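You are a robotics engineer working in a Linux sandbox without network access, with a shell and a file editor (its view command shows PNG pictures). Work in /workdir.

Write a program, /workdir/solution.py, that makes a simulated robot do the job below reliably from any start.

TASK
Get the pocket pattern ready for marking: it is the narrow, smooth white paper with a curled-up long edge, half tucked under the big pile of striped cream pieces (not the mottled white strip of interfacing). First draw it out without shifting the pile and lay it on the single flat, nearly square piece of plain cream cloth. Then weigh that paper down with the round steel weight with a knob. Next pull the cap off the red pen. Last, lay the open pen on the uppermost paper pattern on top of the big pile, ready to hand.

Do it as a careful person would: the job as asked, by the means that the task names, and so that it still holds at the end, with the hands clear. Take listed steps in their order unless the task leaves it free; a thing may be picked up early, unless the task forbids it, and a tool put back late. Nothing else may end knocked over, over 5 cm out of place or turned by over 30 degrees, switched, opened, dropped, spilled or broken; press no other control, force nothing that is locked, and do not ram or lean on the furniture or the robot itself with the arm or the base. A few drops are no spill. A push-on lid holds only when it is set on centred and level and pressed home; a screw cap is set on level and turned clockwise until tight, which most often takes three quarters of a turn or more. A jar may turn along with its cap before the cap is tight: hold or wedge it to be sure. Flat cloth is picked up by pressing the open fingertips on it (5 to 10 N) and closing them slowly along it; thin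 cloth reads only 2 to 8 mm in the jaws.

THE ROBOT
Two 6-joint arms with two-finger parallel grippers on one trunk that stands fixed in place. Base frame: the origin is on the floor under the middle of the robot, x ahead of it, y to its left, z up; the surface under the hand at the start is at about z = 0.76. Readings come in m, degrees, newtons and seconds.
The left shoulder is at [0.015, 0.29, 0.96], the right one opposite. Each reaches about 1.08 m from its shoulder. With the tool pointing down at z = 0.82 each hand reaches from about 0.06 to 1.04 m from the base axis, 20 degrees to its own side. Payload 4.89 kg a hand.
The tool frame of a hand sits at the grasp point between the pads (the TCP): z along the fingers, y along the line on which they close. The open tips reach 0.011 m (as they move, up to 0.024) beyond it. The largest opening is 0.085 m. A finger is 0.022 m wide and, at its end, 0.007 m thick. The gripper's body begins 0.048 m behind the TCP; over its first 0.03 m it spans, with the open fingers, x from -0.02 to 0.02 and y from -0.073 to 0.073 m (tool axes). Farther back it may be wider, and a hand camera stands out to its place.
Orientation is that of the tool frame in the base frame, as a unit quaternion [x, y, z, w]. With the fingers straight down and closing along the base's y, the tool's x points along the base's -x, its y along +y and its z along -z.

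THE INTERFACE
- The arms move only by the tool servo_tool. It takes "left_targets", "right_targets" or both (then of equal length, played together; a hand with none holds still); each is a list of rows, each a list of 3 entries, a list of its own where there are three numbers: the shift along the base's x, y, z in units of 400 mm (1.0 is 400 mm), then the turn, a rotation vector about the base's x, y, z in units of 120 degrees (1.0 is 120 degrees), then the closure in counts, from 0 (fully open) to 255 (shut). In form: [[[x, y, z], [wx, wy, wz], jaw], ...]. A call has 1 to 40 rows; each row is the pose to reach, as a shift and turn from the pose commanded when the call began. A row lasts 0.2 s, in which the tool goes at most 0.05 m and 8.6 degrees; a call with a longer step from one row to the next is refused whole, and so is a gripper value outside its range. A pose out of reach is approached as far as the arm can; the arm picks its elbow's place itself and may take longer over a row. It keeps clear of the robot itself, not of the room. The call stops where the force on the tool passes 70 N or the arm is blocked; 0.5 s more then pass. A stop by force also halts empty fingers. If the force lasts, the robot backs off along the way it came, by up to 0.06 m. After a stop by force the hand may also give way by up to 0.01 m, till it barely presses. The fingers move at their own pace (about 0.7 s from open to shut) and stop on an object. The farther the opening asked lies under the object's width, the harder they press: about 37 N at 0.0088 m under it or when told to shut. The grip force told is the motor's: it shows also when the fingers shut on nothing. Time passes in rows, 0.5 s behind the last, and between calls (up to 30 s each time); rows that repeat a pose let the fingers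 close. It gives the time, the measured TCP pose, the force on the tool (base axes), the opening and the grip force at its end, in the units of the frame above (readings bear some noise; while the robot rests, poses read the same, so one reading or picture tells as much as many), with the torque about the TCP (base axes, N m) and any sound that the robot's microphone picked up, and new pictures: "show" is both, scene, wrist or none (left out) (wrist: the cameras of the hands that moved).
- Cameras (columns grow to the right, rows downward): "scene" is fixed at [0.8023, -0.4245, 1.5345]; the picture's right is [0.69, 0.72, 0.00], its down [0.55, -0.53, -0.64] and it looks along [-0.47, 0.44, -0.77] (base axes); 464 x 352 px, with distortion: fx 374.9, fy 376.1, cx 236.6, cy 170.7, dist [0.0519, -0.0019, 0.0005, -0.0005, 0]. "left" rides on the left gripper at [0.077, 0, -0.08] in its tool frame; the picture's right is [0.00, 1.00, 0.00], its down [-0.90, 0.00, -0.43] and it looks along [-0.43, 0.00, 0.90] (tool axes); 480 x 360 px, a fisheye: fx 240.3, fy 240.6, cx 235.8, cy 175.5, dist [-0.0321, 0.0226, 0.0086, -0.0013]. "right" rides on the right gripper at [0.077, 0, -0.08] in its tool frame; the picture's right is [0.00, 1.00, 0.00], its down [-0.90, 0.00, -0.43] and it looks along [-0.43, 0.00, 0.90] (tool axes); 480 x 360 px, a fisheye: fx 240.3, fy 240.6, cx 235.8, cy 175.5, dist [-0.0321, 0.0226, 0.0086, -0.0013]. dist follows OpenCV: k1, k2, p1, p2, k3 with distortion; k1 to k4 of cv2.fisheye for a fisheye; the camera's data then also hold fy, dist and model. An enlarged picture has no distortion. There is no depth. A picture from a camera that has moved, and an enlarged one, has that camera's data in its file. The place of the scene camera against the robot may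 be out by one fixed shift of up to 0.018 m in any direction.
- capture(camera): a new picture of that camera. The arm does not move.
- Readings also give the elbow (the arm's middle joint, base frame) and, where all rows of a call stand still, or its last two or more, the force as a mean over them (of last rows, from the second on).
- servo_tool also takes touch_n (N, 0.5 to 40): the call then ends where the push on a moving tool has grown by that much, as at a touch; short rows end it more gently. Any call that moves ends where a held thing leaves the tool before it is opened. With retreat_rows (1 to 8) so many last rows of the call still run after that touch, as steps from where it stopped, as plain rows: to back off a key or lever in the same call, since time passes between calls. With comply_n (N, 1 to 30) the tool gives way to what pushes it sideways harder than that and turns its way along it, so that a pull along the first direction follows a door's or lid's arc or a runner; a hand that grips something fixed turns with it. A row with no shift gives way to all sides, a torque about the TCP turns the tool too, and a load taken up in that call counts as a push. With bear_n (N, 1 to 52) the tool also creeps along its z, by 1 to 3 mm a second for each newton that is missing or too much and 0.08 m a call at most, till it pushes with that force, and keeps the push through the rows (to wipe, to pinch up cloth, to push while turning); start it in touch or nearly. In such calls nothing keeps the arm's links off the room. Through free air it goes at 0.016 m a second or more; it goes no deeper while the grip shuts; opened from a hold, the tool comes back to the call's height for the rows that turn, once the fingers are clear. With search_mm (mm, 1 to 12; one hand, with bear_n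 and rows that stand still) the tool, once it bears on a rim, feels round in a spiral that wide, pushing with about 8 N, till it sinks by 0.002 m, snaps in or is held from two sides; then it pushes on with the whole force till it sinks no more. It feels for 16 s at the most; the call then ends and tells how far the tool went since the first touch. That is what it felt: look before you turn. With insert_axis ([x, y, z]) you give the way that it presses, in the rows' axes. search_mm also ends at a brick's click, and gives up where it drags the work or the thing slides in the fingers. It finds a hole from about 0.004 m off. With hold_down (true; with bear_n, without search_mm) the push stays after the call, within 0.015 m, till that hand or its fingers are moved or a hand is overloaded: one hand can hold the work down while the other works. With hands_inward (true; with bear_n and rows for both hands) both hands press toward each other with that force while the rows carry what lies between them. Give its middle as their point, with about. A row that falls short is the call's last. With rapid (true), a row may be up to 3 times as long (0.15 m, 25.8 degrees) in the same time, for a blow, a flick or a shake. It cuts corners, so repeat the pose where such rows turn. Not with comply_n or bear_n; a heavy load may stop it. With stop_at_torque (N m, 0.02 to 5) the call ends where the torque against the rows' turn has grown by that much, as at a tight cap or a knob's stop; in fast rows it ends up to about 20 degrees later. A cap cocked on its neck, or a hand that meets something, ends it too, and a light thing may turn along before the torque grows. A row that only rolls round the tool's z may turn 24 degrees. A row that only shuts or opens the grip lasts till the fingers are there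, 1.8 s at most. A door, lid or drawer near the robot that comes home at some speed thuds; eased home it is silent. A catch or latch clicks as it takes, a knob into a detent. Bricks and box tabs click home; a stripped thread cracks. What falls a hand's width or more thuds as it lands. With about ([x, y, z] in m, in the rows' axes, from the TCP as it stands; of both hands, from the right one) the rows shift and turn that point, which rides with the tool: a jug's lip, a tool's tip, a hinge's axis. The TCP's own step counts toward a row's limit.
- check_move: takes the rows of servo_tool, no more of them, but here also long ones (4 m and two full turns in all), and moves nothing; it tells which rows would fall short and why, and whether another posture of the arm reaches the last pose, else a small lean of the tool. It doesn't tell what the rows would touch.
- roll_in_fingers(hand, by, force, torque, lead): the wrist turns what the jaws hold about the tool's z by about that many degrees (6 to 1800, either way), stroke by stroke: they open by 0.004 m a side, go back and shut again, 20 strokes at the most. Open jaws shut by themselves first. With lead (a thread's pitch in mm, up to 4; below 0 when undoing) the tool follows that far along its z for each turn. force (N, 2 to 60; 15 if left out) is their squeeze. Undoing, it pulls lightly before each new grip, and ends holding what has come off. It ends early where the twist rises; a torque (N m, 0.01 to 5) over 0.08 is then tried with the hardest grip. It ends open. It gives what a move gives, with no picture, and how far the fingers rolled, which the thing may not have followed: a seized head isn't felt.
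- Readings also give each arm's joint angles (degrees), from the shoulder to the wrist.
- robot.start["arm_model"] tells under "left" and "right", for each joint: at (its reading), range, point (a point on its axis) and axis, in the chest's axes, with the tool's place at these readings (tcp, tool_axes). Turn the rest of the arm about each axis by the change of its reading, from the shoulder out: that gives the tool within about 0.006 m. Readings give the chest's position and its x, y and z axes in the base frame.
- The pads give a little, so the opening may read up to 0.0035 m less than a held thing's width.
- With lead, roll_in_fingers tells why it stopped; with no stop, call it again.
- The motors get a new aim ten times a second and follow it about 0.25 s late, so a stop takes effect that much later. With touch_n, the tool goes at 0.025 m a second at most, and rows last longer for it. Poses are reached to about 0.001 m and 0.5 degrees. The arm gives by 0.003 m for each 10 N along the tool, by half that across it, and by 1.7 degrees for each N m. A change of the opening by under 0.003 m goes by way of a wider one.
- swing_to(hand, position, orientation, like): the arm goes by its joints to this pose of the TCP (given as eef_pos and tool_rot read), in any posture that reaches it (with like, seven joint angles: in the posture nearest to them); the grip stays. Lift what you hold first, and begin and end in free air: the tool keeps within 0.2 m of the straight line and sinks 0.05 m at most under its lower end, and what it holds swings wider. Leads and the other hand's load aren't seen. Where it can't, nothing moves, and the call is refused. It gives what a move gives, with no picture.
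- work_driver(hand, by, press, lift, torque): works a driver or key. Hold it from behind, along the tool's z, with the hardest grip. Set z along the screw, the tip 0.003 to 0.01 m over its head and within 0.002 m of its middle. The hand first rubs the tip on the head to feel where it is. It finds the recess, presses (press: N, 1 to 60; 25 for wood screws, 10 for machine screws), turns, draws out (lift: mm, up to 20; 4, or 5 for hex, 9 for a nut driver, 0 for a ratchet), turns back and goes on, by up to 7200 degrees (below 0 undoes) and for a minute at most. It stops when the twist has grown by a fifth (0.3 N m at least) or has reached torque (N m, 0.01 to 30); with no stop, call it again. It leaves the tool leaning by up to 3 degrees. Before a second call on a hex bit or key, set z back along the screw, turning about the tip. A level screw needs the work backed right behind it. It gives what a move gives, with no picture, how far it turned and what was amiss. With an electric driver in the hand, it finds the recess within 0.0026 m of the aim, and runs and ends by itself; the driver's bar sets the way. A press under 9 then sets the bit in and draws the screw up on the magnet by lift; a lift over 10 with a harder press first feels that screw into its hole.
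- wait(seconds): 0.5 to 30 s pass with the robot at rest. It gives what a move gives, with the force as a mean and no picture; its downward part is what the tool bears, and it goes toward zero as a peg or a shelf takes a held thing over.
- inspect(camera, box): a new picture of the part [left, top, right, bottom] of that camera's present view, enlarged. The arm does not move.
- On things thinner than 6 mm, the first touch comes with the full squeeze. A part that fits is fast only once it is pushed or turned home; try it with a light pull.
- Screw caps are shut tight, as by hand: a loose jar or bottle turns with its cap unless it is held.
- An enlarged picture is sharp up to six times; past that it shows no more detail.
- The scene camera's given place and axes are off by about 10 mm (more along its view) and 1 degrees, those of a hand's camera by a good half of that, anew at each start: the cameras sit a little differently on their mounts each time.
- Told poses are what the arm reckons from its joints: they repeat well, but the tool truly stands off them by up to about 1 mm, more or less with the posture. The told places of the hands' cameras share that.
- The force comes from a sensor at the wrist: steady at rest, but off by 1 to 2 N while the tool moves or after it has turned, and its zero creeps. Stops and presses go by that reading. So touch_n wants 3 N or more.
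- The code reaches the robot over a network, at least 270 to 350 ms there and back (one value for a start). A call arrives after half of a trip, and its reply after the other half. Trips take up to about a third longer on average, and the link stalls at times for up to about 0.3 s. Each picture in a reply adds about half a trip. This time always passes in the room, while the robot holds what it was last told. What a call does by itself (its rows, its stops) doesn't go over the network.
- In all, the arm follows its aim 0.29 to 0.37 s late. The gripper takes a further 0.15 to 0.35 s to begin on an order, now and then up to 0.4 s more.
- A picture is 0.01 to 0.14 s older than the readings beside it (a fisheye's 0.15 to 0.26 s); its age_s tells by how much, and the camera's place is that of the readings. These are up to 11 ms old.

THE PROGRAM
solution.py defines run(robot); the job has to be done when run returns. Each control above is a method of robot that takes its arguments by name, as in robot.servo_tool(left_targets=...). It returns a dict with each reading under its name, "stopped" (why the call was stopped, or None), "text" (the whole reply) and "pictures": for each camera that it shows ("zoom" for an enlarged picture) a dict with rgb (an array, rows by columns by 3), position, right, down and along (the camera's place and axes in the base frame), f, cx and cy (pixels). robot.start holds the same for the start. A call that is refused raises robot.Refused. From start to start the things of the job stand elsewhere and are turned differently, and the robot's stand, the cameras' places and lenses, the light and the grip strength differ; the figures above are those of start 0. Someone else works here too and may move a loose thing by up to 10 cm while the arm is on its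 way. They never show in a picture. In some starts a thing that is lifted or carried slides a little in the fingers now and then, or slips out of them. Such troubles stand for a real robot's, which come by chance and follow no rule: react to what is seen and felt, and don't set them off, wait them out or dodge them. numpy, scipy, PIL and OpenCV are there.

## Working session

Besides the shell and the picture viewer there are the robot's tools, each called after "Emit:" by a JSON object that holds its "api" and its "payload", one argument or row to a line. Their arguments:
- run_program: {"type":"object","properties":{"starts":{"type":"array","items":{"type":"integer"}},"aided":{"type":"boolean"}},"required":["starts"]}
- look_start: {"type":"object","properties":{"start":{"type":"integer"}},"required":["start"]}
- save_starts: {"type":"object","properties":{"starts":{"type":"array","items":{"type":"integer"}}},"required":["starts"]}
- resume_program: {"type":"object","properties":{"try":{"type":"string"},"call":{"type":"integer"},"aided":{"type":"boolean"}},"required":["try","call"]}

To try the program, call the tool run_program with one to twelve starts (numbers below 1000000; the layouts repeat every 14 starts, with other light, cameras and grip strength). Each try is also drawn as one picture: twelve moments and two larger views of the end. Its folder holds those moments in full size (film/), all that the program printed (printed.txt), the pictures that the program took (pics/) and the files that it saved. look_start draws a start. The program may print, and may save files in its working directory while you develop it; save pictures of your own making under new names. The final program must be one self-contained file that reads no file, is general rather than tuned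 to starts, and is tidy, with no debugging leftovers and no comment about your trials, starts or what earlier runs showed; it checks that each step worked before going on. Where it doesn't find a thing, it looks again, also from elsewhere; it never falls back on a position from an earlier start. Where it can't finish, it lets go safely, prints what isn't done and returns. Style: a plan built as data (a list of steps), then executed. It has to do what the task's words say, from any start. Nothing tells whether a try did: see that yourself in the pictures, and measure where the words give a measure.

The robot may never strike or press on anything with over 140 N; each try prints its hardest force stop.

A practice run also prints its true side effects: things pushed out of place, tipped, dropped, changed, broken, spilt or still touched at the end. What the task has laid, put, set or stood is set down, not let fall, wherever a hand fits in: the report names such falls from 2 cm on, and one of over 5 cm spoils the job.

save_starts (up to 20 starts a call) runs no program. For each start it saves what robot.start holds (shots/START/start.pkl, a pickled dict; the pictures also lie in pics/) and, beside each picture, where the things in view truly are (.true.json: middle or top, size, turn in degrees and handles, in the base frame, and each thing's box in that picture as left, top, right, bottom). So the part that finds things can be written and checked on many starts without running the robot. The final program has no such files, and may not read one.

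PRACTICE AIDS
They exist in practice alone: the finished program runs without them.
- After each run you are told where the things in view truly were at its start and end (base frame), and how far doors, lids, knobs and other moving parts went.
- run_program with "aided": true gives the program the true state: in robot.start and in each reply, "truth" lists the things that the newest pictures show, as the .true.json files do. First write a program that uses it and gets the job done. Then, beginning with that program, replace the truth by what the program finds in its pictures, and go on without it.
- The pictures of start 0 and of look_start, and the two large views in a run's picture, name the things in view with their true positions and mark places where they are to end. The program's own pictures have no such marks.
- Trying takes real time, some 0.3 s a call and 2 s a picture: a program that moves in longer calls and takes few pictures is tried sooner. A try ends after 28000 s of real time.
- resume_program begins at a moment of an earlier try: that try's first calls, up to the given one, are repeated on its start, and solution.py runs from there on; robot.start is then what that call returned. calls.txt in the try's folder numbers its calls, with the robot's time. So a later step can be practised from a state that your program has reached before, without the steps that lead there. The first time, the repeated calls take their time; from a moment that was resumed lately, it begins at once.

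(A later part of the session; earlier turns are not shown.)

Emit:
{"api": "run_program", "payload": {
  "starts": [200,201,202,204,206,208,209,212]
}}

```text
start 200: the program ran to its end; ended at 139 s after 74 calls; force stops 0; side effects: none; picture: runs/014_start200/film.png
truly, at the start (base frame, m): pocket pattern middle [0.599, -0.103, 0.761], its own corners [[0.653, -0.133, 0.76], [0.706, -0.074, 0.762], [0.536, -0.071, 0.768], [0.513, -0.144, 0.76]], 100% lying open; pressing cloth middle [0.397, 0.258, 0.76], its own corners [[0.52, 0.12, 0.76], [0.514, 0.399, 0.76], [0.275, 0.395, 0.761], [0.28, 0.115, 0.761]], 100% lying open; pattern weight middle [0.28, -0.051, 0.775], turned 30.0 degrees; red fabric pen middle [0.407, -0.067, 0.766], turned -180.0 degrees; sleeve head pattern middle [0.595, -0.216, 0.783], its own corners [[0.664, -0.295, 0.783], [0.701, -0.131, 0.783], [0.538, -0.139, 0.783], [0.474, -0.297, 0.783]], 100% lying open; collar pattern middle [0.666, -0.273, 0.777], its own corners [[0.713, -0.305, 0.777], [0.735, -0.258, 0.777], [0.615, -0.225, 0.777], [0.602, -0.302, 0.777]], 100% lying open; sleeve vent pattern middle [0.572, -0.268, 0.783], its own corners [[0.664, -0.326, 0.783], [0.673, -0.203, 0.783], [0.489, -0.208, 0.783], [0.465, -0.336, 0.783]], 100% lying open; folded top sleeve middle [0.572, -0.281, 0.782], its own corners [[0.701, -0.123, 0.777], [0.712, -0.128, 0.78], [0.485, -0.113, 0.781], [0.479, -0.112, 0.778]], 54% lying open; folded side panel middle [0.563, -0.299, 0.777], its own corners [[0.711, -0.129, 0.772], [0.722, -0.134, 0.775], [0.477, -0.119, 0.775], [0.471, -0.119, 0.773]], 54% lying open; cuff pattern middle [0.657, -0.384, 0.76], its own corners [[0.739, -0.433, 0.76], [0.72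, -0.338, 0.76], [0.582, -0.339, 0.76], [0.588, -0.428, 0.76]], 100% lying open; folded front panel middle [0.55, -0.314, 0.772], its own corners [[0.724, -0.128, 0.767], [0.734, -0.133, 0.769], [0.472, -0.119, 0.77], [0.466, -0.118, 0.767]], 53% lying open; folded back panel middle [0.548, -0.311, 0.763], its own corners [[0.736, -0.131, 0.761], [0.746, -0.135, 0.764], [0.466, -0.121, 0.764], [0.46, -0.121, 0.761]], 55% lying open; pin box lid middle [0.733, 0.124, 0.79], turned to -0.0 degrees (shut 0.0, open 175.0); pin box middle [0.733, 0.124, 0.773], turned -173.0 degrees; interfacing strip middle [0.643, 0.02, 0.761], its own corners [[0.759, -0.03, 0.764], [0.74, 0.058, 0.76], [0.548, 0.072, 0.762], [0.516, -0.013, 0.761]], 100% lying open; folded pocket bag middle [0.63, -0.567, 0.803], its own corners [[0.531, -0.639, 0.798], [0.532, -0.628, 0.8], [0.734, -0.626, 0.81], [0.733, -0.637, 0.808]], 54% lying open
truly, at the end (base frame, m): pocket pattern middle [0.4, 0.273, 0.762], its own corners [[0.369, 0.219, 0.763], [0.428, 0.166, 0.766], [0.433, 0.336, 0.767], [0.36, 0.359, 0.763]], 100% lying open; pressing cloth middle [0.397, 0.258, 0.76], its own corners [[0.52, 0.12, 0.76], [0.514, 0.399, 0.76], [0.275, 0.395, 0.761], [0.28, 0.115, 0.761]], 100% lying open; pattern weight middle [0.4, 0.275, 0.776], turned 31.0 degrees; red fabric pen middle [0.595, -0.222, 0.788], turned 178.0 degrees; sleeve head pattern middle [0.594, -0.216, 0.783], its own corners [[0.663, -0.295, 0.783], [0.7, -0.131, 0.783], [0.537, -0.139, 0.783], [0.473, -0.298, 0.783]], 100% lying open; folded pocket bag middle [0.63, -0.567, 0.803], its own corners [[0.531, -0.639, 0.798], [0.532, -0.628, 0.8], [0.734, -0.626, 0.81], [0.733, -0.637, 0.808]], 54% lying open; folded suiting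 middle [0.635, -0.567, 0.789], its own corners [[0.447, -0.474, 0.776], [0.443, -0.476, 0.786], [0.465, -0.67, 0.791], [0.475, -0.67, 0.783]], 52% lying open; folded lining middle [0.634, -0.592, 0.77], its own corners [[0.437, -0.491, 0.765], [0.447, -0.493, 0.773], [0.444, -0.691, 0.774], [0.434, -0.691, 0.765]], 54% lying open; lamp plug middle [0.278, -0.8, 0.801], turned 90.0 degrees; pin box lid middle [0.733, 0.124, 0.79], turned to -0.0 degrees (shut 0.0, open 175.0); cuff pattern middle [0.657, -0.384, 0.76], its own corners [[0.739, -0.433, 0.76], [0.72, -0.338, 0.76], [0.582, -0.339, 0.76], [0.588, -0.428, 0.76]], 100% lying open; folded front panel middle [0.55, -0.314, 0.772], its own corners [[0.724, -0.128, 0.767], [0.734, -0.133, 0.769], [0.472, -0.119, 0.77], [0.466, -0.118, 0.767]], 53% lying open; folded back panel middle [0.548, -0.311, 0.763], its own corners [[0.736, -0.131, 0.761], [0.746, -0.135, 0.764], [0.466, -0.121, 0.764], [0.46, -0.121, 0.761]], 55% lying open; interfacing strip middle [0.643, 0.02, 0.761], its own corners [[0.759, -0.03, 0.764], [0.74, 0.058, 0.76], [0.548, 0.072, 0.762], [0.516, -0.013, 0.761]], 100% lying open; pin box middle [0.733, 0.124, 0.773], turned -173.0 degrees; folded side panel middle [0.563, -0.299, 0.777], its own corners [[0.711, -0.129, 0.772], [0.722, -0.134, 0.775], [0.477, -0.119, 0.775], [0.471, -0.119, 0.773]], 54% lying open
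truly, parts that move: pin box lid turns from 0 (shut) to 175 (open) degrees: -0 at the start, -0 to -0 on the way, -0 at the end
All steps are done.

start 201: the program ran to its end; ended at 155 s after 87 calls; force stops 0; side effects: none; picture: runs/014_start201/film.png
truly, at the start (base frame, m): pocket pattern middle [0.549, -0.103, 0.761], its own corners [[0.603, -0.134, 0.76], [0.656, -0.075, 0.762], [0.486, -0.071, 0.768], [0.463, -0.144, 0.76]], 100% lying open; pressing cloth middle [0.347, 0.257, 0.76], its own corners [[0.47, 0.12, 0.76], [0.464, 0.399, 0.76], [0.225, 0.395, 0.761], [0.23, 0.115, 0.761]], 100% lying open; pattern weight middle [0.313, 0.055, 0.775], turned -48.0 degrees; red fabric pen middle [0.357, -0.067, 0.766], turned -180.0 degrees; sleeve head pattern middle [0.545, -0.216, 0.783], its own corners [[0.614, -0.295, 0.783], [0.651, -0.132, 0.783], [0.488, -0.139, 0.783], [0.424, -0.298, 0.783]], 100% lying open; collar pattern middle [0.616, -0.273, 0.777], its own corners [[0.662, -0.306, 0.777], [0.685, -0.258, 0.777], [0.565, -0.225, 0.777], [0.552, -0.302, 0.777]], 100% lying open; sleeve vent pattern middle [0.521, -0.268, 0.783], its own corners [[0.614, -0.326, 0.783], [0.623, -0.204, 0.783], [0.439, -0.208, 0.783], [0.414, -0.336, 0.783]], 100% lying open; folded top sleeve middle [0.522, -0.281, 0.782], its own corners [[0.651, -0.123, 0.777], [0.662, -0.128, 0.78], [0.435, -0.113, 0.781], [0.429, -0.113, 0.778]], 54% lying open; folded front facing middle [0.79, -0.086, 0.767], its own corners [[0.868, 0.231, 0.766], [0.953, 0.217, 0.766], [0.721, 0.243, 0.766], [0.738, 0.255, 0.766]], 62% lying open; cuff pattern middle [0.607, -0.385, 0.76], its own corners [[0.689, -0.433, 0.76], [0.67, -0.338, 0.76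], [0.532, -0.339, 0.76], [0.538, -0.428, 0.76]], 100% lying open; folded side panel middle [0.513, -0.299, 0.777], its own corners [[0.661, -0.129, 0.772], [0.671, -0.134, 0.775], [0.427, -0.119, 0.775], [0.421, -0.119, 0.773]], 54% lying open; pin box lid middle [0.683, 0.124, 0.79], turned to -0.0 degrees (shut 0.0, open 175.0); folded front panel middle [0.5, -0.314, 0.772], its own corners [[0.674, -0.129, 0.767], [0.684, -0.134, 0.769], [0.422, -0.119, 0.77], [0.416, -0.118, 0.767]], 53% lying open; folded back panel middle [0.498, -0.311, 0.763], its own corners [[0.686, -0.132, 0.761], [0.696, -0.136, 0.764], [0.416, -0.122, 0.764], [0.41, -0.121, 0.761]], 55% lying open; pin box middle [0.683, 0.124, 0.773], turned -173.0 degrees; interfacing strip middle [0.593, 0.02, 0.761], its own corners [[0.709, -0.031, 0.764], [0.69, 0.058, 0.76], [0.498, 0.072, 0.762], [0.466, -0.013, 0.761]], 100% lying open
truly, at the end (base frame, m): pocket pattern middle [0.348, 0.269, 0.762], its own corners [[0.321, 0.213, 0.763], [0.384, 0.165, 0.765], [0.377, 0.334, 0.767], [0.302, 0.352, 0.763]], 100% lying open; pressing cloth middle [0.347, 0.257, 0.76], its own corners [[0.47, 0.12, 0.76], [0.464, 0.399, 0.76], [0.225, 0.395, 0.761], [0.23, 0.115, 0.761]], 100% lying open; pattern weight middle [0.347, 0.274, 0.776], turned -42.0 degrees; red fabric pen middle [0.544, -0.22, 0.788], turned 178.0 degrees; sleeve head pattern middle [0.544, -0.218, 0.783], its own corners [[0.614, -0.296, 0.783], [0.648, -0.132, 0.783], [0.485, -0.142, 0.783], [0.424, -0.303, 0.783]], 100% lying open; folded pocket bag middle [0.58, -0.567, 0.803], its own corners [[0.48, -0.639, 0.798], [0.482, -0.628, 0.8], [0.684, -0.626, 0.81], [0.683, -0.637, 0.808]], 54% lying open; folded suiting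 middle [0.585, -0.568, 0.789], its own corners [[0.396, -0.474, 0.776], [0.392, -0.477, 0.786], [0.415, -0.671, 0.791], [0.425, -0.67, 0.783]], 52% lying open; folded lining middle [0.583, -0.592, 0.77], its own corners [[0.387, -0.491, 0.765], [0.397, -0.494, 0.773], [0.393, -0.691, 0.774], [0.383, -0.691, 0.765]], 54% lying open; pin box lid middle [0.683, 0.124, 0.79], turned to -0.0 degrees (shut 0.0, open 175.0); cuff pattern middle [0.607, -0.385, 0.76], its own corners [[0.689, -0.433, 0.76], [0.67, -0.338, 0.76], [0.532, -0.339, 0.76], [0.538, -0.428, 0.76]], 100% lying open; pin box middle [0.683, 0.124, 0.773], turned -173.0 degrees; lamp plug middle [0.228, -0.8, 0.801], turned 90.0 degrees; interfacing strip middle [0.593, 0.02, 0.761], its own corners [[0.709, -0.031, 0.764], [0.69, 0.058, 0.76], [0.498, 0.072, 0.762], [0.466, -0.013, 0.761]], 100% lying open; folded front panel middle [0.5, -0.314, 0.772], its own corners [[0.674, -0.129, 0.767], [0.684, -0.134, 0.769], [0.422, -0.119, 0.77], [0.416, -0.118, 0.767]], 53% lying open; folded back panel middle [0.498, -0.311, 0.763], its own corners [[0.686, -0.132, 0.761], [0.696, -0.136, 0.764], [0.416, -0.122, 0.764], [0.41, -0.121, 0.761]], 55% lying open; folded side panel middle [0.513, -0.299, 0.777], its own corners [[0.661, -0.129, 0.772], [0.671, -0.134, 0.775], [0.427, -0.12, 0.775], [0.421, -0.119, 0.773]], 54% lying open
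truly, parts that move: pin box lid turns from 0 (shut) to 175 (open) degrees: -0 at the start, -0 to -0 on the way, -0 at the end
weigh the paper down: the weight slipped out of the fingers
All steps are done.

start 202: the program ran to its end; ended at 134 s after 74 calls; force stops 0; side effects: none; picture: runs/014_start202/film.png
truly, at the start (base frame, m): pocket pattern middle [0.599, -0.103, 0.761], its own corners [[0.653, -0.133, 0.76], [0.706, -0.074, 0.762], [0.536, -0.071, 0.768], [0.513, -0.144, 0.76]], 100% lying open; pressing cloth middle [0.397, 0.258, 0.76], its own corners [[0.52, 0.12, 0.76], [0.514, 0.399, 0.76], [0.275, 0.395, 0.761], [0.28, 0.115, 0.761]], 100% lying open; pattern weight middle [0.451, 0.056, 0.775], turned 44.0 degrees; red fabric pen middle [0.407, -0.067, 0.766], turned -180.0 degrees; sleeve head pattern middle [0.595, -0.216, 0.783], its own corners [[0.664, -0.295, 0.783], [0.701, -0.131, 0.783], [0.538, -0.139, 0.783], [0.474, -0.297, 0.783]], 100% lying open; collar pattern middle [0.666, -0.273, 0.777], its own corners [[0.713, -0.305, 0.777], [0.735, -0.258, 0.777], [0.615, -0.225, 0.777], [0.602, -0.302, 0.777]], 100% lying open; cuff pattern middle [0.657, -0.384, 0.76], its own corners [[0.739, -0.433, 0.76], [0.72, -0.338, 0.76], [0.582, -0.339, 0.76], [0.588, -0.428, 0.76]], 100% lying open; sleeve vent pattern middle [0.572, -0.268, 0.783], its own corners [[0.664, -0.326, 0.783], [0.673, -0.203, 0.783], [0.489, -0.208, 0.783], [0.465, -0.336, 0.783]], 100% lying open; pin box lid middle [0.733, 0.124, 0.79], turned to -0.0 degrees (shut 0.0, open 175.0); folded top sleeve middle [0.572, -0.281, 0.782], its own corners [[0.701, -0.123, 0.777], [0.712, -0.128, 0.78], [0.485, -0.113, 0.781],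 [0.479, -0.112, 0.778]], 54% lying open; folded side panel middle [0.563, -0.299, 0.777], its own corners [[0.711, -0.129, 0.772], [0.722, -0.134, 0.775], [0.477, -0.119, 0.775], [0.471, -0.119, 0.773]], 54% lying open; folded front panel middle [0.55, -0.314, 0.772], its own corners [[0.724, -0.128, 0.767], [0.734, -0.133, 0.769], [0.472, -0.119, 0.77], [0.466, -0.118, 0.767]], 53% lying open; pin box middle [0.733, 0.124, 0.773], turned -173.0 degrees; folded back panel middle [0.548, -0.311, 0.763], its own corners [[0.736, -0.131, 0.761], [0.746, -0.135, 0.764], [0.466, -0.121, 0.764], [0.46, -0.121, 0.761]], 55% lying open; folded pocket bag middle [0.63, -0.567, 0.803], its own corners [[0.531, -0.639, 0.798], [0.532, -0.628, 0.8], [0.734, -0.626, 0.81], [0.733, -0.637, 0.808]], 54% lying open; folded suiting middle [0.635, -0.567, 0.789], its own corners [[0.447, -0.474, 0.776], [0.443, -0.476, 0.786], [0.465, -0.67, 0.791], [0.475, -0.67, 0.783]], 52% lying open
truly, at the end (base frame, m): pocket pattern middle [0.408, 0.271, 0.762], its own corners [[0.382, 0.215, 0.763], [0.445, 0.168, 0.765], [0.435, 0.337, 0.767], [0.36, 0.354, 0.763]], 100% lying open; pressing cloth middle [0.397, 0.258, 0.76], its own corners [[0.52, 0.12, 0.76], [0.514, 0.399, 0.76], [0.275, 0.395, 0.761], [0.28, 0.115, 0.761]], 100% lying open; pattern weight middle [0.405, 0.274, 0.776], turned 42.0 degrees; red fabric pen middle [0.592, -0.221, 0.788], turned -3.0 degrees; sleeve head pattern middle [0.595, -0.216, 0.783], its own corners [[0.664, -0.295, 0.783], [0.701, -0.131, 0.783], [0.538, -0.139, 0.783], [0.473, -0.297, 0.783]], 100% lying open; folded pocket bag middle [0.63, -0.567, 0.803], its own corners [[0.531, -0.639, 0.798], [0.532, -0.628, 0.8], [0.734, -0.626, 0.81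], [0.733, -0.637, 0.808]], 54% lying open; folded suiting middle [0.635, -0.567, 0.789], its own corners [[0.447, -0.474, 0.776], [0.443, -0.476, 0.786], [0.465, -0.67, 0.791], [0.475, -0.67, 0.783]], 52% lying open; folded lining middle [0.634, -0.592, 0.77], its own corners [[0.437, -0.491, 0.765], [0.447, -0.493, 0.773], [0.444, -0.691, 0.774], [0.434, -0.691, 0.765]], 54% lying open; lamp plug middle [0.278, -0.8, 0.801], turned 90.0 degrees; pin box lid middle [0.733, 0.124, 0.79], turned to -0.0 degrees (shut 0.0, open 175.0); cuff pattern middle [0.657, -0.384, 0.76], its own corners [[0.739, -0.433, 0.76], [0.72, -0.338, 0.76], [0.582, -0.339, 0.76], [0.588, -0.428, 0.76]], 100% lying open; folded front panel middle [0.55, -0.314, 0.772], its own corners [[0.724, -0.128, 0.767], [0.734, -0.133, 0.769], [0.472, -0.119, 0.77], [0.466, -0.118, 0.767]], 53% lying open; folded back panel middle [0.548, -0.311, 0.763], its own corners [[0.736, -0.131, 0.761], [0.746, -0.135, 0.764], [0.466, -0.121, 0.764], [0.46, -0.121, 0.761]], 55% lying open; interfacing strip middle [0.643, 0.02, 0.761], its own corners [[0.759, -0.03, 0.764], [0.74, 0.058, 0.76], [0.548, 0.072, 0.762], [0.516, -0.013, 0.761]], 100% lying open; pin box middle [0.733, 0.124, 0.773], turned -173.0 degrees; folded side panel middle [0.563, -0.299, 0.777], its own corners [[0.711, -0.129, 0.772], [0.721, -0.134, 0.775], [0.477, -0.119, 0.775], [0.471, -0.119, 0.773]], 54% lying open
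truly, parts that move: pin box lid turns from 0 (shut) to 175 (open) degrees: -0 at the start, -0 to -0 on the way, -0 at the end
All steps are done.

start 204: the program ran to its end; ended at 138 s after 74 calls; force stops 0; side effects: none; picture: runs/014_start204/film.png
truly, at the start (base frame, m): pocket pattern middle [0.549, -0.103, 0.761], its own corners [[0.603, -0.133, 0.76], [0.656, -0.074, 0.762], [0.486, -0.071, 0.768], [0.463, -0.144, 0.76]], 100% lying open; pressing cloth middle [0.347, 0.258, 0.76], its own corners [[0.47, 0.12, 0.76], [0.464, 0.399, 0.76], [0.225, 0.395, 0.761], [0.23, 0.115, 0.761]], 100% lying open; pattern weight middle [0.24, -0.155, 0.775], turned 0.0 degrees; red fabric pen middle [0.357, -0.067, 0.766], turned -180.0 degrees; sleeve head pattern middle [0.545, -0.216, 0.783], its own corners [[0.614, -0.295, 0.783], [0.651, -0.131, 0.783], [0.488, -0.139, 0.783], [0.424, -0.297, 0.783]], 100% lying open; collar pattern middle [0.616, -0.273, 0.777], its own corners [[0.663, -0.305, 0.777], [0.685, -0.258, 0.777], [0.565, -0.225, 0.777], [0.552, -0.302, 0.777]], 100% lying open; sleeve vent pattern middle [0.522, -0.268, 0.783], its own corners [[0.614, -0.326, 0.783], [0.623, -0.203, 0.783], [0.439, -0.208, 0.783], [0.415, -0.336, 0.783]], 100% lying open; folded top sleeve middle [0.522, -0.281, 0.782], its own corners [[0.651, -0.123, 0.777], [0.662, -0.128, 0.78], [0.435, -0.113, 0.781], [0.429, -0.112, 0.778]], 54% lying open; cuff pattern middle [0.607, -0.384, 0.76], its own corners [[0.689, -0.433, 0.76], [0.67, -0.338, 0.76], [0.532, -0.339, 0.76], [0.538, -0.428, 0.76]], 100% lying open; folded side panel middle [0.513, -0.299, 0.777], its own corners [[0.661, -0.129, 0.772], [0.672, -0.134, 0.775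], [0.427, -0.119, 0.775], [0.421, -0.119, 0.773]], 54% lying open; folded front panel middle [0.5, -0.314, 0.772], its own corners [[0.674, -0.129, 0.767], [0.684, -0.133, 0.769], [0.422, -0.119, 0.77], [0.416, -0.118, 0.767]], 53% lying open; folded back panel middle [0.498, -0.311, 0.763], its own corners [[0.686, -0.131, 0.761], [0.696, -0.135, 0.764], [0.416, -0.121, 0.764], [0.41, -0.121, 0.761]], 55% lying open; pin box lid middle [0.683, 0.124, 0.79], turned to -0.0 degrees (shut 0.0, open 175.0); folded pocket bag middle [0.58, -0.567, 0.803], its own corners [[0.481, -0.639, 0.798], [0.482, -0.628, 0.8], [0.684, -0.626, 0.81], [0.683, -0.637, 0.808]], 54% lying open; folded suiting middle [0.585, -0.567, 0.789], its own corners [[0.397, -0.474, 0.776], [0.393, -0.476, 0.786], [0.415, -0.67, 0.791], [0.425, -0.67, 0.783]], 52% lying open; pin box middle [0.683, 0.124, 0.773], turned -173.0 degrees
truly, at the end (base frame, m): pocket pattern middle [0.354, 0.27, 0.762], its own corners [[0.327, 0.214, 0.763], [0.389, 0.166, 0.766], [0.382, 0.335, 0.767], [0.308, 0.353, 0.763]], 100% lying open; pressing cloth middle [0.347, 0.258, 0.76], its own corners [[0.47, 0.12, 0.76], [0.464, 0.399, 0.76], [0.225, 0.395, 0.761], [0.23, 0.115, 0.761]], 100% lying open; pattern weight middle [0.353, 0.273, 0.776], turned 0.0 degrees; red fabric pen middle [0.545, -0.221, 0.788], turned 178.0 degrees; sleeve head pattern middle [0.545, -0.216, 0.783], its own corners [[0.614, -0.295, 0.785], [0.651, -0.131, 0.783], [0.488, -0.139, 0.783], [0.424, -0.298, 0.783]], 100% lying open; folded pocket bag middle [0.58, -0.567, 0.803], its own corners [[0.481, -0.639, 0.798], [0.482, -0.628, 0.8], [0.684, -0.626, 0.81], [0.683, -0.637, 0.808]], 54% lying open; folded suiting middle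 [0.585, -0.567, 0.789], its own corners [[0.397, -0.474, 0.776], [0.393, -0.476, 0.786], [0.415, -0.67, 0.791], [0.425, -0.67, 0.783]], 52% lying open; folded lining middle [0.584, -0.592, 0.77], its own corners [[0.387, -0.491, 0.765], [0.397, -0.493, 0.773], [0.394, -0.691, 0.774], [0.384, -0.691, 0.765]], 54% lying open; pin box lid middle [0.683, 0.124, 0.79], turned to -0.0 degrees (shut 0.0, open 175.0); cuff pattern middle [0.607, -0.384, 0.76], its own corners [[0.689, -0.433, 0.76], [0.67, -0.338, 0.76], [0.532, -0.339, 0.76], [0.538, -0.428, 0.76]], 100% lying open; pin box middle [0.683, 0.124, 0.773], turned -173.0 degrees; lamp plug middle [0.228, -0.8, 0.801], turned 90.0 degrees; interfacing strip middle [0.593, 0.02, 0.761], its own corners [[0.709, -0.03, 0.764], [0.69, 0.058, 0.76], [0.498, 0.072, 0.762], [0.466, -0.013, 0.761]], 100% lying open; folded front panel middle [0.5, -0.314, 0.772], its own corners [[0.674, -0.129, 0.767], [0.684, -0.133, 0.769], [0.422, -0.119, 0.77], [0.416, -0.118, 0.767]], 53% lying open; folded back panel middle [0.498, -0.311, 0.763], its own corners [[0.686, -0.131, 0.761], [0.696, -0.135, 0.764], [0.416, -0.121, 0.764], [0.41, -0.121, 0.761]], 55% lying open; folded side panel middle [0.513, -0.299, 0.777], its own corners [[0.661, -0.129, 0.772], [0.672, -0.134, 0.775], [0.427, -0.119, 0.775], [0.421, -0.119, 0.773]], 54% lying open
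truly, parts that move: pin box lid turns from 0 (shut) to 175 (open) degrees: -0 at the start, -0 to -0 on the way, -0 at the end
All steps are done.

start 206: the program ran to its end; ended at 179 s after 110 calls; force stops 0; side effects: none; picture: runs/014_start206/film.png
truly, at the start (base frame, m): pocket pattern middle [0.649, -0.153, 0.761], its own corners [[0.703, -0.184, 0.76], [0.756, -0.125, 0.762], [0.586, -0.121, 0.768], [0.563, -0.194, 0.76]], 100% lying open; pressing cloth middle [0.447, 0.207, 0.76], its own corners [[0.57, 0.07, 0.76], [0.564, 0.349, 0.76], [0.325, 0.345, 0.761], [0.33, 0.065, 0.761]], 100% lying open; pattern weight middle [0.326, -0.085, 0.775], turned -32.0 degrees; red fabric pen middle [0.457, -0.117, 0.766], turned -180.0 degrees; sleeve head pattern middle [0.645, -0.266, 0.783], its own corners [[0.714, -0.345, 0.783], [0.751, -0.182, 0.783], [0.588, -0.189, 0.783], [0.524, -0.348, 0.783]], 100% lying open; pin box lid middle [0.783, 0.074, 0.79], turned to -0.0 degrees (shut 0.0, open 175.0); folded front panel middle [0.6, -0.364, 0.772], its own corners [[0.774, -0.179, 0.767], [0.784, -0.184, 0.769], [0.522, -0.169, 0.77], [0.516, -0.168, 0.767]], 53% lying open; sleeve vent pattern middle [0.621, -0.318, 0.783], its own corners [[0.714, -0.376, 0.783], [0.723, -0.254, 0.783], [0.539, -0.258, 0.783], [0.514, -0.386, 0.783]], 100% lying open; folded side panel middle [0.613, -0.349, 0.777], its own corners [[0.761, -0.179, 0.772], [0.771, -0.184, 0.775], [0.527, -0.169, 0.775], [0.521, -0.169, 0.773]], 54% lying open; folded top sleeve middle [0.622, -0.331, 0.782], its own corners [[0.751, -0.173, 0.777], [0.762, -0.178, 0.78], [0.535, -0.163, 0.781], [0.529, -0.163, 0.778]], 54% lying open; folded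 back panel middle [0.598, -0.361, 0.763], its own corners [[0.786, -0.182, 0.761], [0.796, -0.186, 0.764], [0.516, -0.172, 0.764], [0.51, -0.171, 0.761]], 55% lying open; pin box middle [0.783, 0.074, 0.773], turned -173.0 degrees; interfacing strip middle [0.693, -0.03, 0.761], its own corners [[0.809, -0.081, 0.764], [0.79, 0.008, 0.76], [0.598, 0.022, 0.762], [0.566, -0.063, 0.761]], 100% lying open; cuff pattern middle [0.707, -0.435, 0.76], its own corners [[0.789, -0.483, 0.76], [0.77, -0.388, 0.76], [0.632, -0.389, 0.76], [0.638, -0.478, 0.76]], 100% lying open; collar pattern middle [0.716, -0.323, 0.777], its own corners [[0.762, -0.356, 0.777], [0.785, -0.308, 0.777], [0.665, -0.275, 0.777], [0.652, -0.352, 0.777]], 100% lying open; folded suiting middle [0.685, -0.618, 0.789], its own corners [[0.496, -0.524, 0.776], [0.492, -0.527, 0.786], [0.515, -0.721, 0.791], [0.525, -0.72, 0.783]], 52% lying open
truly, at the end (base frame, m): pocket pattern middle [0.457, 0.219, 0.762], its own corners [[0.434, 0.162, 0.762], [0.499, 0.117, 0.766], [0.482, 0.286, 0.767], [0.406, 0.299, 0.762]], 100% lying open; pressing cloth middle [0.447, 0.207, 0.76], its own corners [[0.57, 0.07, 0.76], [0.564, 0.349, 0.76], [0.325, 0.345, 0.761], [0.33, 0.065, 0.761]], 100% lying open; pattern weight middle [0.455, 0.219, 0.776], turned -36.0 degrees; red fabric pen middle [0.457, -0.117, 0.766], turned -180.0 degrees; sleeve head pattern middle [0.645, -0.266, 0.783], its own corners [[0.714, -0.345, 0.783], [0.751, -0.182, 0.783], [0.588, -0.189, 0.783], [0.524, -0.348, 0.783]], 100% lying open; folded suiting middle [0.685, -0.618, 0.789], its own corners [[0.496, -0.524, 0.776], [0.492, -0.527, 0.786], [0.515, -0.721, 0.791], [0.525, -0.72, 0.783]], 52% lying open; folded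 pocket bag middle [0.68, -0.617, 0.803], its own corners [[0.58, -0.689, 0.798], [0.582, -0.678, 0.8], [0.784, -0.676, 0.81], [0.783, -0.687, 0.808]], 54% lying open; folded lining middle [0.683, -0.642, 0.77], its own corners [[0.487, -0.541, 0.765], [0.497, -0.544, 0.773], [0.493, -0.741, 0.774], [0.483, -0.741, 0.765]], 54% lying open; pin box lid middle [0.783, 0.074, 0.79], turned to -0.0 degrees (shut 0.0, open 175.0); lamp plug middle [0.328, -0.85, 0.801], turned 90.0 degrees; interfacing strip middle [0.693, -0.03, 0.761], its own corners [[0.809, -0.081, 0.764], [0.79, 0.008, 0.76], [0.598, 0.022, 0.762], [0.566, -0.063, 0.761]], 100% lying open; pin box middle [0.783, 0.074, 0.773], turned -173.0 degrees; folded front panel middle [0.6, -0.364, 0.772], its own corners [[0.774, -0.179, 0.767], [0.784, -0.184, 0.769], [0.522, -0.169, 0.77], [0.516, -0.168, 0.767]], 53% lying open; folded back panel middle [0.598, -0.361, 0.763], its own corners [[0.786, -0.182, 0.761], [0.796, -0.186, 0.764], [0.516, -0.172, 0.764], [0.51, -0.171, 0.761]], 55% lying open; folded side panel middle [0.613, -0.349, 0.777], its own corners [[0.761, -0.179, 0.772], [0.771, -0.184, 0.775], [0.527, -0.169, 0.775], [0.521, -0.169, 0.773]], 54% lying open; sleeve vent pattern middle [0.621, -0.318, 0.783], its own corners [[0.714, -0.376, 0.783], [0.723, -0.254, 0.783], [0.539, -0.258, 0.783], [0.514, -0.386, 0.783]], 100% lying open
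truly, parts that move: pin box lid turns from 0 (shut) to 175 (open) degrees: -0 at the start, -0 to -0 on the way, -0 at the end
Not done: weigh the paper down; pull the cap off the pen; lay the open pen on the uppermost pattern; take the hands clear

start 208: the program ran to its end; ended at 158 s after 91 calls; force stops 0; side effects: none; picture: runs/014_start208/film.png
truly, at the start (base frame, m): pocket pattern middle [0.549, -0.103, 0.761], its own corners [[0.603, -0.134, 0.76], [0.656, -0.075, 0.762], [0.486, -0.071, 0.768], [0.463, -0.144, 0.76]], 100% lying open; pressing cloth middle [0.347, 0.257, 0.76], its own corners [[0.47, 0.12, 0.76], [0.464, 0.399, 0.76], [0.225, 0.395, 0.761], [0.23, 0.115, 0.761]], 100% lying open; pattern weight middle [0.428, 0.037, 0.775], turned -126.0 degrees; red fabric pen middle [0.357, -0.067, 0.766], turned -180.0 degrees; sleeve head pattern middle [0.545, -0.216, 0.783], its own corners [[0.614, -0.295, 0.783], [0.651, -0.132, 0.783], [0.488, -0.139, 0.783], [0.424, -0.298, 0.783]], 100% lying open; pin box lid middle [0.683, 0.124, 0.79], turned to -0.0 degrees (shut 0.0, open 175.0); pin box middle [0.683, 0.124, 0.773], turned -173.0 degrees; sleeve vent pattern middle [0.521, -0.268, 0.783], its own corners [[0.614, -0.326, 0.783], [0.623, -0.204, 0.783], [0.439, -0.208, 0.783], [0.414, -0.336, 0.783]], 100% lying open; interfacing strip middle [0.593, 0.02, 0.761], its own corners [[0.709, -0.031, 0.764], [0.69, 0.058, 0.76], [0.498, 0.072, 0.762], [0.466, -0.013, 0.761]], 100% lying open; folded top sleeve middle [0.522, -0.281, 0.782], its own corners [[0.651, -0.123, 0.777], [0.662, -0.128, 0.78], [0.435, -0.113, 0.781], [0.429, -0.113, 0.778]], 54% lying open; collar pattern middle [0.616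, -0.273, 0.777], its own corners [[0.662, -0.306, 0.777], [0.685, -0.258, 0.777], [0.565, -0.225, 0.777], [0.552, -0.302, 0.777]], 100% lying open; folded side panel middle [0.513, -0.299, 0.777], its own corners [[0.661, -0.129, 0.772], [0.671, -0.134, 0.775], [0.427, -0.119, 0.775], [0.421, -0.119, 0.773]], 54% lying open; folded front panel middle [0.5, -0.314, 0.772], its own corners [[0.674, -0.129, 0.767], [0.684, -0.134, 0.769], [0.422, -0.119, 0.77], [0.416, -0.118, 0.767]], 53% lying open; folded back panel middle [0.498, -0.311, 0.763], its own corners [[0.686, -0.132, 0.761], [0.696, -0.136, 0.764], [0.416, -0.122, 0.764], [0.41, -0.121, 0.761]], 55% lying open; cuff pattern middle [0.607, -0.385, 0.76], its own corners [[0.689, -0.433, 0.76], [0.67, -0.338, 0.76], [0.532, -0.339, 0.76], [0.538, -0.428, 0.76]], 100% lying open; pen cap middle [0.355, -0.125, 0.766], turned 180.0 degrees
truly, at the end (base frame, m): pocket pattern middle [0.355, 0.269, 0.762], its own corners [[0.325, 0.214, 0.762], [0.385, 0.163, 0.766], [0.386, 0.333, 0.768], [0.312, 0.354, 0.764]], 100% lying open; pressing cloth middle [0.347, 0.257, 0.76], its own corners [[0.47, 0.12, 0.76], [0.464, 0.399, 0.76], [0.225, 0.395, 0.761], [0.23, 0.115, 0.761]], 100% lying open; pattern weight middle [0.354, 0.27, 0.776], turned -127.0 degrees; red fabric pen middle [0.545, -0.218, 0.788], turned 178.0 degrees; sleeve head pattern middle [0.545, -0.216, 0.783], its own corners [[0.613, -0.295, 0.783], [0.651, -0.132, 0.783], [0.488, -0.139, 0.783], [0.423, -0.297, 0.783]], 100% lying open; folded pocket bag middle [0.58, -0.567, 0.803], its own corners [[0.48, -0.639, 0.798], [0.482, -0.628, 0.8], [0.684, -0.626, 0.81], [0.683, -0.637, 0.808]], 54% lying open; folded suiting middle [0.585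, -0.568, 0.789], its own corners [[0.396, -0.474, 0.776], [0.392, -0.477, 0.786], [0.415, -0.671, 0.791], [0.425, -0.67, 0.783]], 52% lying open; folded lining middle [0.583, -0.592, 0.77], its own corners [[0.387, -0.491, 0.765], [0.397, -0.494, 0.773], [0.393, -0.691, 0.774], [0.383, -0.691, 0.765]], 54% lying open; pin box lid middle [0.683, 0.124, 0.79], turned to -0.0 degrees (shut 0.0, open 175.0); cuff pattern middle [0.607, -0.385, 0.76], its own corners [[0.689, -0.433, 0.76], [0.67, -0.338, 0.76], [0.532, -0.339, 0.76], [0.538, -0.428, 0.76]], 100% lying open; pin box middle [0.683, 0.124, 0.773], turned -173.0 degrees; lamp plug middle [0.228, -0.8, 0.801], turned 90.0 degrees; interfacing strip middle [0.593, 0.02, 0.761], its own corners [[0.709, -0.031, 0.764], [0.69, 0.058, 0.76], [0.498, 0.072, 0.762], [0.466, -0.013, 0.761]], 100% lying open; folded front panel middle [0.5, -0.314, 0.772], its own corners [[0.674, -0.129, 0.767], [0.684, -0.134, 0.769], [0.422, -0.119, 0.77], [0.416, -0.118, 0.767]], 53% lying open; folded back panel middle [0.498, -0.311, 0.763], its own corners [[0.686, -0.132, 0.761], [0.696, -0.136, 0.764], [0.416, -0.122, 0.764], [0.41, -0.121, 0.761]], 55% lying open; folded side panel middle [0.513, -0.299, 0.777], its own corners [[0.661, -0.129, 0.772], [0.671, -0.134, 0.775], [0.427, -0.119, 0.775], [0.421, -0.119, 0.773]], 54% lying open
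truly, parts that move: pin box lid turns from 0 (shut) to 175 (open) degrees: -0 at the start, -0 to -0 on the way, -0 at the end
draw out the pocket pattern and lay it on the cloth: the pocket pattern is nowhere to be seen
All steps are done.

start 209: the program ran to its end; ended at 144 s after 74 calls; force stops 0; side effects: none; picture: runs/014_start209/film.png
truly, at the start (base frame, m): pocket pattern middle [0.649, -0.053, 0.761], its own corners [[0.703, -0.084, 0.76], [0.756, -0.025, 0.762], [0.586, -0.021, 0.768], [0.563, -0.094, 0.76]], 100% lying open; pressing cloth middle [0.447, 0.307, 0.76], its own corners [[0.57, 0.17, 0.76], [0.564, 0.449, 0.76], [0.325, 0.445, 0.761], [0.33, 0.165, 0.761]], 100% lying open; pattern weight middle [0.368, -0.024, 0.775], turned 172.0 degrees; red fabric pen middle [0.457, -0.017, 0.766], turned -180.0 degrees; sleeve head pattern middle [0.645, -0.166, 0.783], its own corners [[0.714, -0.245, 0.783], [0.751, -0.082, 0.783], [0.588, -0.089, 0.783], [0.524, -0.248, 0.783]], 100% lying open; pin box lid middle [0.783, 0.174, 0.79], turned to -0.0 degrees (shut 0.0, open 175.0); pin box middle [0.783, 0.174, 0.773], turned -173.0 degrees; sleeve vent pattern middle [0.621, -0.218, 0.783], its own corners [[0.714, -0.276, 0.783], [0.723, -0.154, 0.783], [0.539, -0.158, 0.783], [0.514, -0.286, 0.783]], 100% lying open; folded top sleeve middle [0.622, -0.231, 0.782], its own corners [[0.751, -0.073, 0.777], [0.762, -0.078, 0.78], [0.535, -0.063, 0.781], [0.529, -0.063, 0.778]], 54% lying open; folded side panel middle [0.613, -0.249, 0.777], its own corners [[0.761, -0.079, 0.772], [0.771, -0.084, 0.775], [0.527, -0.069, 0.775], [0.521, -0.069, 0.773]], 54% lying open; folded front panel middle [0.6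, -0.264, 0.772], its own corners [[0.774, -0.079, 0.767], [0.784, -0.084, 0.769], [0.522, -0.069, 0.77], [0.516, -0.068, 0.767]], 53% lying open; folded back panel middle [0.598, -0.261, 0.763], its own corners [[0.786, -0.082, 0.761], [0.796, -0.086, 0.764], [0.516, -0.072, 0.764], [0.51, -0.071, 0.761]], 55% lying open; pen cap middle [0.455, -0.075, 0.766], turned 180.0 degrees; interfacing strip middle [0.693, 0.07, 0.761], its own corners [[0.809, 0.019, 0.764], [0.79, 0.108, 0.76], [0.598, 0.122, 0.762], [0.566, 0.037, 0.761]], 100% lying open; collar pattern middle [0.716, -0.223, 0.777], its own corners [[0.762, -0.256, 0.777], [0.785, -0.208, 0.777], [0.665, -0.175, 0.777], [0.652, -0.252, 0.777]], 100% lying open; cuff pattern middle [0.707, -0.335, 0.76], its own corners [[0.789, -0.383, 0.76], [0.77, -0.288, 0.76], [0.632, -0.289, 0.76], [0.638, -0.378, 0.76]], 100% lying open
truly, at the end (base frame, m): pocket pattern middle [0.452, 0.319, 0.762], its own corners [[0.423, 0.264, 0.762], [0.485, 0.214, 0.765], [0.482, 0.383, 0.768], [0.408, 0.403, 0.764]], 100% lying open; pressing cloth middle [0.447, 0.307, 0.76], its own corners [[0.57, 0.17, 0.76], [0.564, 0.449, 0.76], [0.325, 0.445, 0.761], [0.33, 0.165, 0.761]], 100% lying open; pattern weight middle [0.451, 0.319, 0.776], turned 177.0 degrees; red fabric pen middle [0.641, -0.168, 0.788], turned 177.0 degrees; sleeve head pattern middle [0.645, -0.166, 0.783], its own corners [[0.714, -0.245, 0.783], [0.751, -0.082, 0.783], [0.588, -0.089, 0.783], [0.524, -0.248, 0.783]], 100% lying open; lamp plug middle [0.328, -0.75, 0.801], turned 90.0 degrees; folded pocket bag middle [0.68, -0.517, 0.803], its own corners [[0.58, -0.589, 0.798], [0.582, -0.578, 0.8], [0.784, -0.576, 0.81], [0.783, -0.587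, 0.808]], 54% lying open; folded suiting middle [0.685, -0.518, 0.789], its own corners [[0.496, -0.424, 0.776], [0.492, -0.427, 0.786], [0.515, -0.621, 0.791], [0.525, -0.62, 0.783]], 52% lying open; folded lining middle [0.683, -0.542, 0.77], its own corners [[0.487, -0.441, 0.765], [0.497, -0.444, 0.773], [0.493, -0.641, 0.774], [0.483, -0.641, 0.765]], 54% lying open; interfacing strip middle [0.693, 0.07, 0.761], its own corners [[0.809, 0.019, 0.764], [0.79, 0.108, 0.76], [0.598, 0.122, 0.762], [0.566, 0.037, 0.761]], 100% lying open; pin box lid middle [0.783, 0.174, 0.79], turned to -0.0 degrees (shut 0.0, open 175.0); pen cap middle [0.453, -0.075, 0.766], turned 178.0 degrees; pin box middle [0.783, 0.174, 0.773], turned -173.0 degrees; lamp cord middle [0.318, -0.905, 0.775]; cuff pattern middle [0.707, -0.335, 0.76], its own corners [[0.789, -0.383, 0.76], [0.77, -0.288, 0.76], [0.632, -0.289, 0.76], [0.638, -0.378, 0.76]], 100% lying open; lint roller middle [0.59, -0.97, 0.786], turned 100.0 degrees
truly, parts that move: pin box lid turns from 0 (shut) to 175 (open) degrees: -0 at the start, -0 to -0 on the way, -0 at the end
All steps are done.

start 212: the program ran to its end; ended at 190 s after 107 calls; force stops 0; side effects: none; picture: runs/014_start212/film.png
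truly, at the start (base frame, m): pocket pattern middle [0.599, -0.153, 0.761], its own corners [[0.653, -0.184, 0.76], [0.706, -0.125, 0.762], [0.536, -0.121, 0.768], [0.513, -0.194, 0.76]], 100% lying open; pressing cloth middle [0.397, 0.207, 0.76], its own corners [[0.52, 0.07, 0.76], [0.514, 0.349, 0.76], [0.275, 0.345, 0.761], [0.28, 0.065, 0.761]], 100% lying open; pattern weight middle [0.304, -0.203, 0.775], turned 137.0 degrees; red fabric pen middle [0.407, -0.117, 0.766], turned -180.0 degrees; sleeve head pattern middle [0.595, -0.266, 0.783], its own corners [[0.664, -0.345, 0.783], [0.701, -0.182, 0.783], [0.538, -0.189, 0.783], [0.474, -0.348, 0.783]], 100% lying open; folded front panel middle [0.55, -0.364, 0.772], its own corners [[0.724, -0.179, 0.767], [0.734, -0.184, 0.769], [0.472, -0.169, 0.77], [0.466, -0.168, 0.767]], 53% lying open; folded side panel middle [0.563, -0.349, 0.777], its own corners [[0.711, -0.179, 0.772], [0.721, -0.184, 0.775], [0.477, -0.169, 0.775], [0.471, -0.169, 0.773]], 54% lying open; sleeve vent pattern middle [0.571, -0.318, 0.783], its own corners [[0.664, -0.376, 0.783], [0.673, -0.254, 0.783], [0.489, -0.258, 0.783], [0.464, -0.386, 0.783]], 100% lying open; folded top sleeve middle [0.572, -0.331, 0.782], its own corners [[0.701, -0.173, 0.777], [0.712, -0.178, 0.78], [0.485, -0.163, 0.781], [0.479, -0.163, 0.778]], 54% lying open; folded back panel middle [0.548, -0.361, 0.763], its own corners [[0.736, -0.182, 0.761], [0.746, -0.186, 0.764], [0.466, -0.172, 0.764], [0.46, -0.171, 0.761]], 55% lying open; cuff pattern middle [0.657, -0.435, 0.76], its own corners [[0.739, -0.483, 0.76], [0.72, -0.388, 0.76], [0.582, -0.389, 0.76], [0.588, -0.478, 0.76]], 100% lying open; collar pattern middle [0.666, -0.323, 0.777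], its own corners [[0.712, -0.356, 0.777], [0.735, -0.308, 0.777], [0.615, -0.275, 0.777], [0.602, -0.352, 0.777]], 100% lying open; folded suiting middle [0.635, -0.618, 0.789], its own corners [[0.446, -0.524, 0.776], [0.442, -0.527, 0.786], [0.465, -0.721, 0.791], [0.475, -0.72, 0.783]], 52% lying open; folded pocket bag middle [0.63, -0.617, 0.803], its own corners [[0.53, -0.689, 0.798], [0.532, -0.678, 0.8], [0.734, -0.676, 0.81], [0.733, -0.687, 0.808]], 54% lying open; folded lining middle [0.633, -0.642, 0.77], its own corners [[0.437, -0.541, 0.765], [0.447, -0.544, 0.773], [0.443, -0.741, 0.774], [0.433, -0.741, 0.765]], 54% lying open; pin box lid middle [0.733, 0.074, 0.79], turned to -0.0 degrees (shut 0.0, open 175.0)
truly, at the end (base frame, m): pocket pattern middle [0.414, 0.223, 0.762], its own corners [[0.387, 0.167, 0.761], [0.449, 0.118, 0.763], [0.443, 0.288, 0.769], [0.368, 0.306, 0.761]], 100% lying open; pressing cloth middle [0.397, 0.207, 0.76], its own corners [[0.52, 0.07, 0.76], [0.514, 0.349, 0.76], [0.275, 0.345, 0.761], [0.28, 0.065, 0.761]], 100% lying open; pattern weight middle [0.37, 0.06, 0.775], turned 144.0 degrees; red fabric pen middle [0.407, -0.117, 0.766], turned -180.0 degrees; sleeve head pattern middle [0.595, -0.266, 0.783], its own corners [[0.664, -0.345, 0.783], [0.701, -0.181, 0.783], [0.538, -0.189, 0.783], [0.474, -0.348, 0.783]], 100% lying open; folded pocket bag middle [0.63, -0.617, 0.803], its own corners [[0.53, -0.689, 0.798], [0.532, -0.678, 0.8], [0.734, -0.676, 0.81], [0.733, -0.687, 0.808]], 54% lying open; folded suiting middle [0.635, -0.618, 0.789], its own corners [[0.446, -0.524, 0.776], [0.442, -0.527, 0.786], [0.465, -0.721, 0.791], [0.475, -0.72, 0.783]], 52% lying open; folded lining middle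 [0.633, -0.642, 0.77], its own corners [[0.437, -0.541, 0.765], [0.447, -0.544, 0.773], [0.443, -0.741, 0.774], [0.433, -0.741, 0.765]], 54% lying open; folded front panel middle [0.55, -0.364, 0.772], its own corners [[0.724, -0.179, 0.767], [0.734, -0.184, 0.769], [0.472, -0.169, 0.77], [0.466, -0.168, 0.767]], 53% lying open; pin box lid middle [0.733, 0.074, 0.79], turned to -0.0 degrees (shut 0.0, open 175.0); folded back panel middle [0.548, -0.361, 0.763], its own corners [[0.736, -0.182, 0.761], [0.746, -0.186, 0.764], [0.466, -0.172, 0.764], [0.46, -0.171, 0.761]], 55% lying open; cuff pattern middle [0.657, -0.435, 0.76], its own corners [[0.739, -0.483, 0.76], [0.72, -0.388, 0.76], [0.582, -0.389, 0.76], [0.588, -0.478, 0.76]], 100% lying open; interfacing strip middle [0.643, -0.03, 0.761], its own corners [[0.759, -0.081, 0.764], [0.74, 0.008, 0.76], [0.548, 0.022, 0.762], [0.516, -0.063, 0.761]], 100% lying open; folded side panel middle [0.563, -0.349, 0.777], its own corners [[0.711, -0.179, 0.772], [0.721, -0.184, 0.775], [0.477, -0.169, 0.775], [0.471, -0.169, 0.773]], 54% lying open; pin box middle [0.733, 0.074, 0.773], turned -173.0 degrees; sleeve vent pattern middle [0.571, -0.318, 0.783], its own corners [[0.664, -0.376, 0.783], [0.673, -0.254, 0.783], [0.489, -0.258, 0.783], [0.464, -0.386, 0.783]], 100% lying open
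truly, parts that move: pin box lid turns from 0 (shut) to 175 (open) degrees: -0 at the start, -0 to -0 on the way, -0 at the end
weigh the paper down: the weight slipped out of the fingers
weigh the paper down: the weight slipped out of the fingers
weigh the paper down: the weight slipped out of the fingers
weigh the paper down: the weight is nowhere to be seen
weigh the paper down: the weight is nowhere to be seen
weigh the paper down: the weight is nowhere to be seen
Not done: weigh the paper down; pull the cap off the pen; lay the open pen on the uppermost pattern; take the hands clear
```

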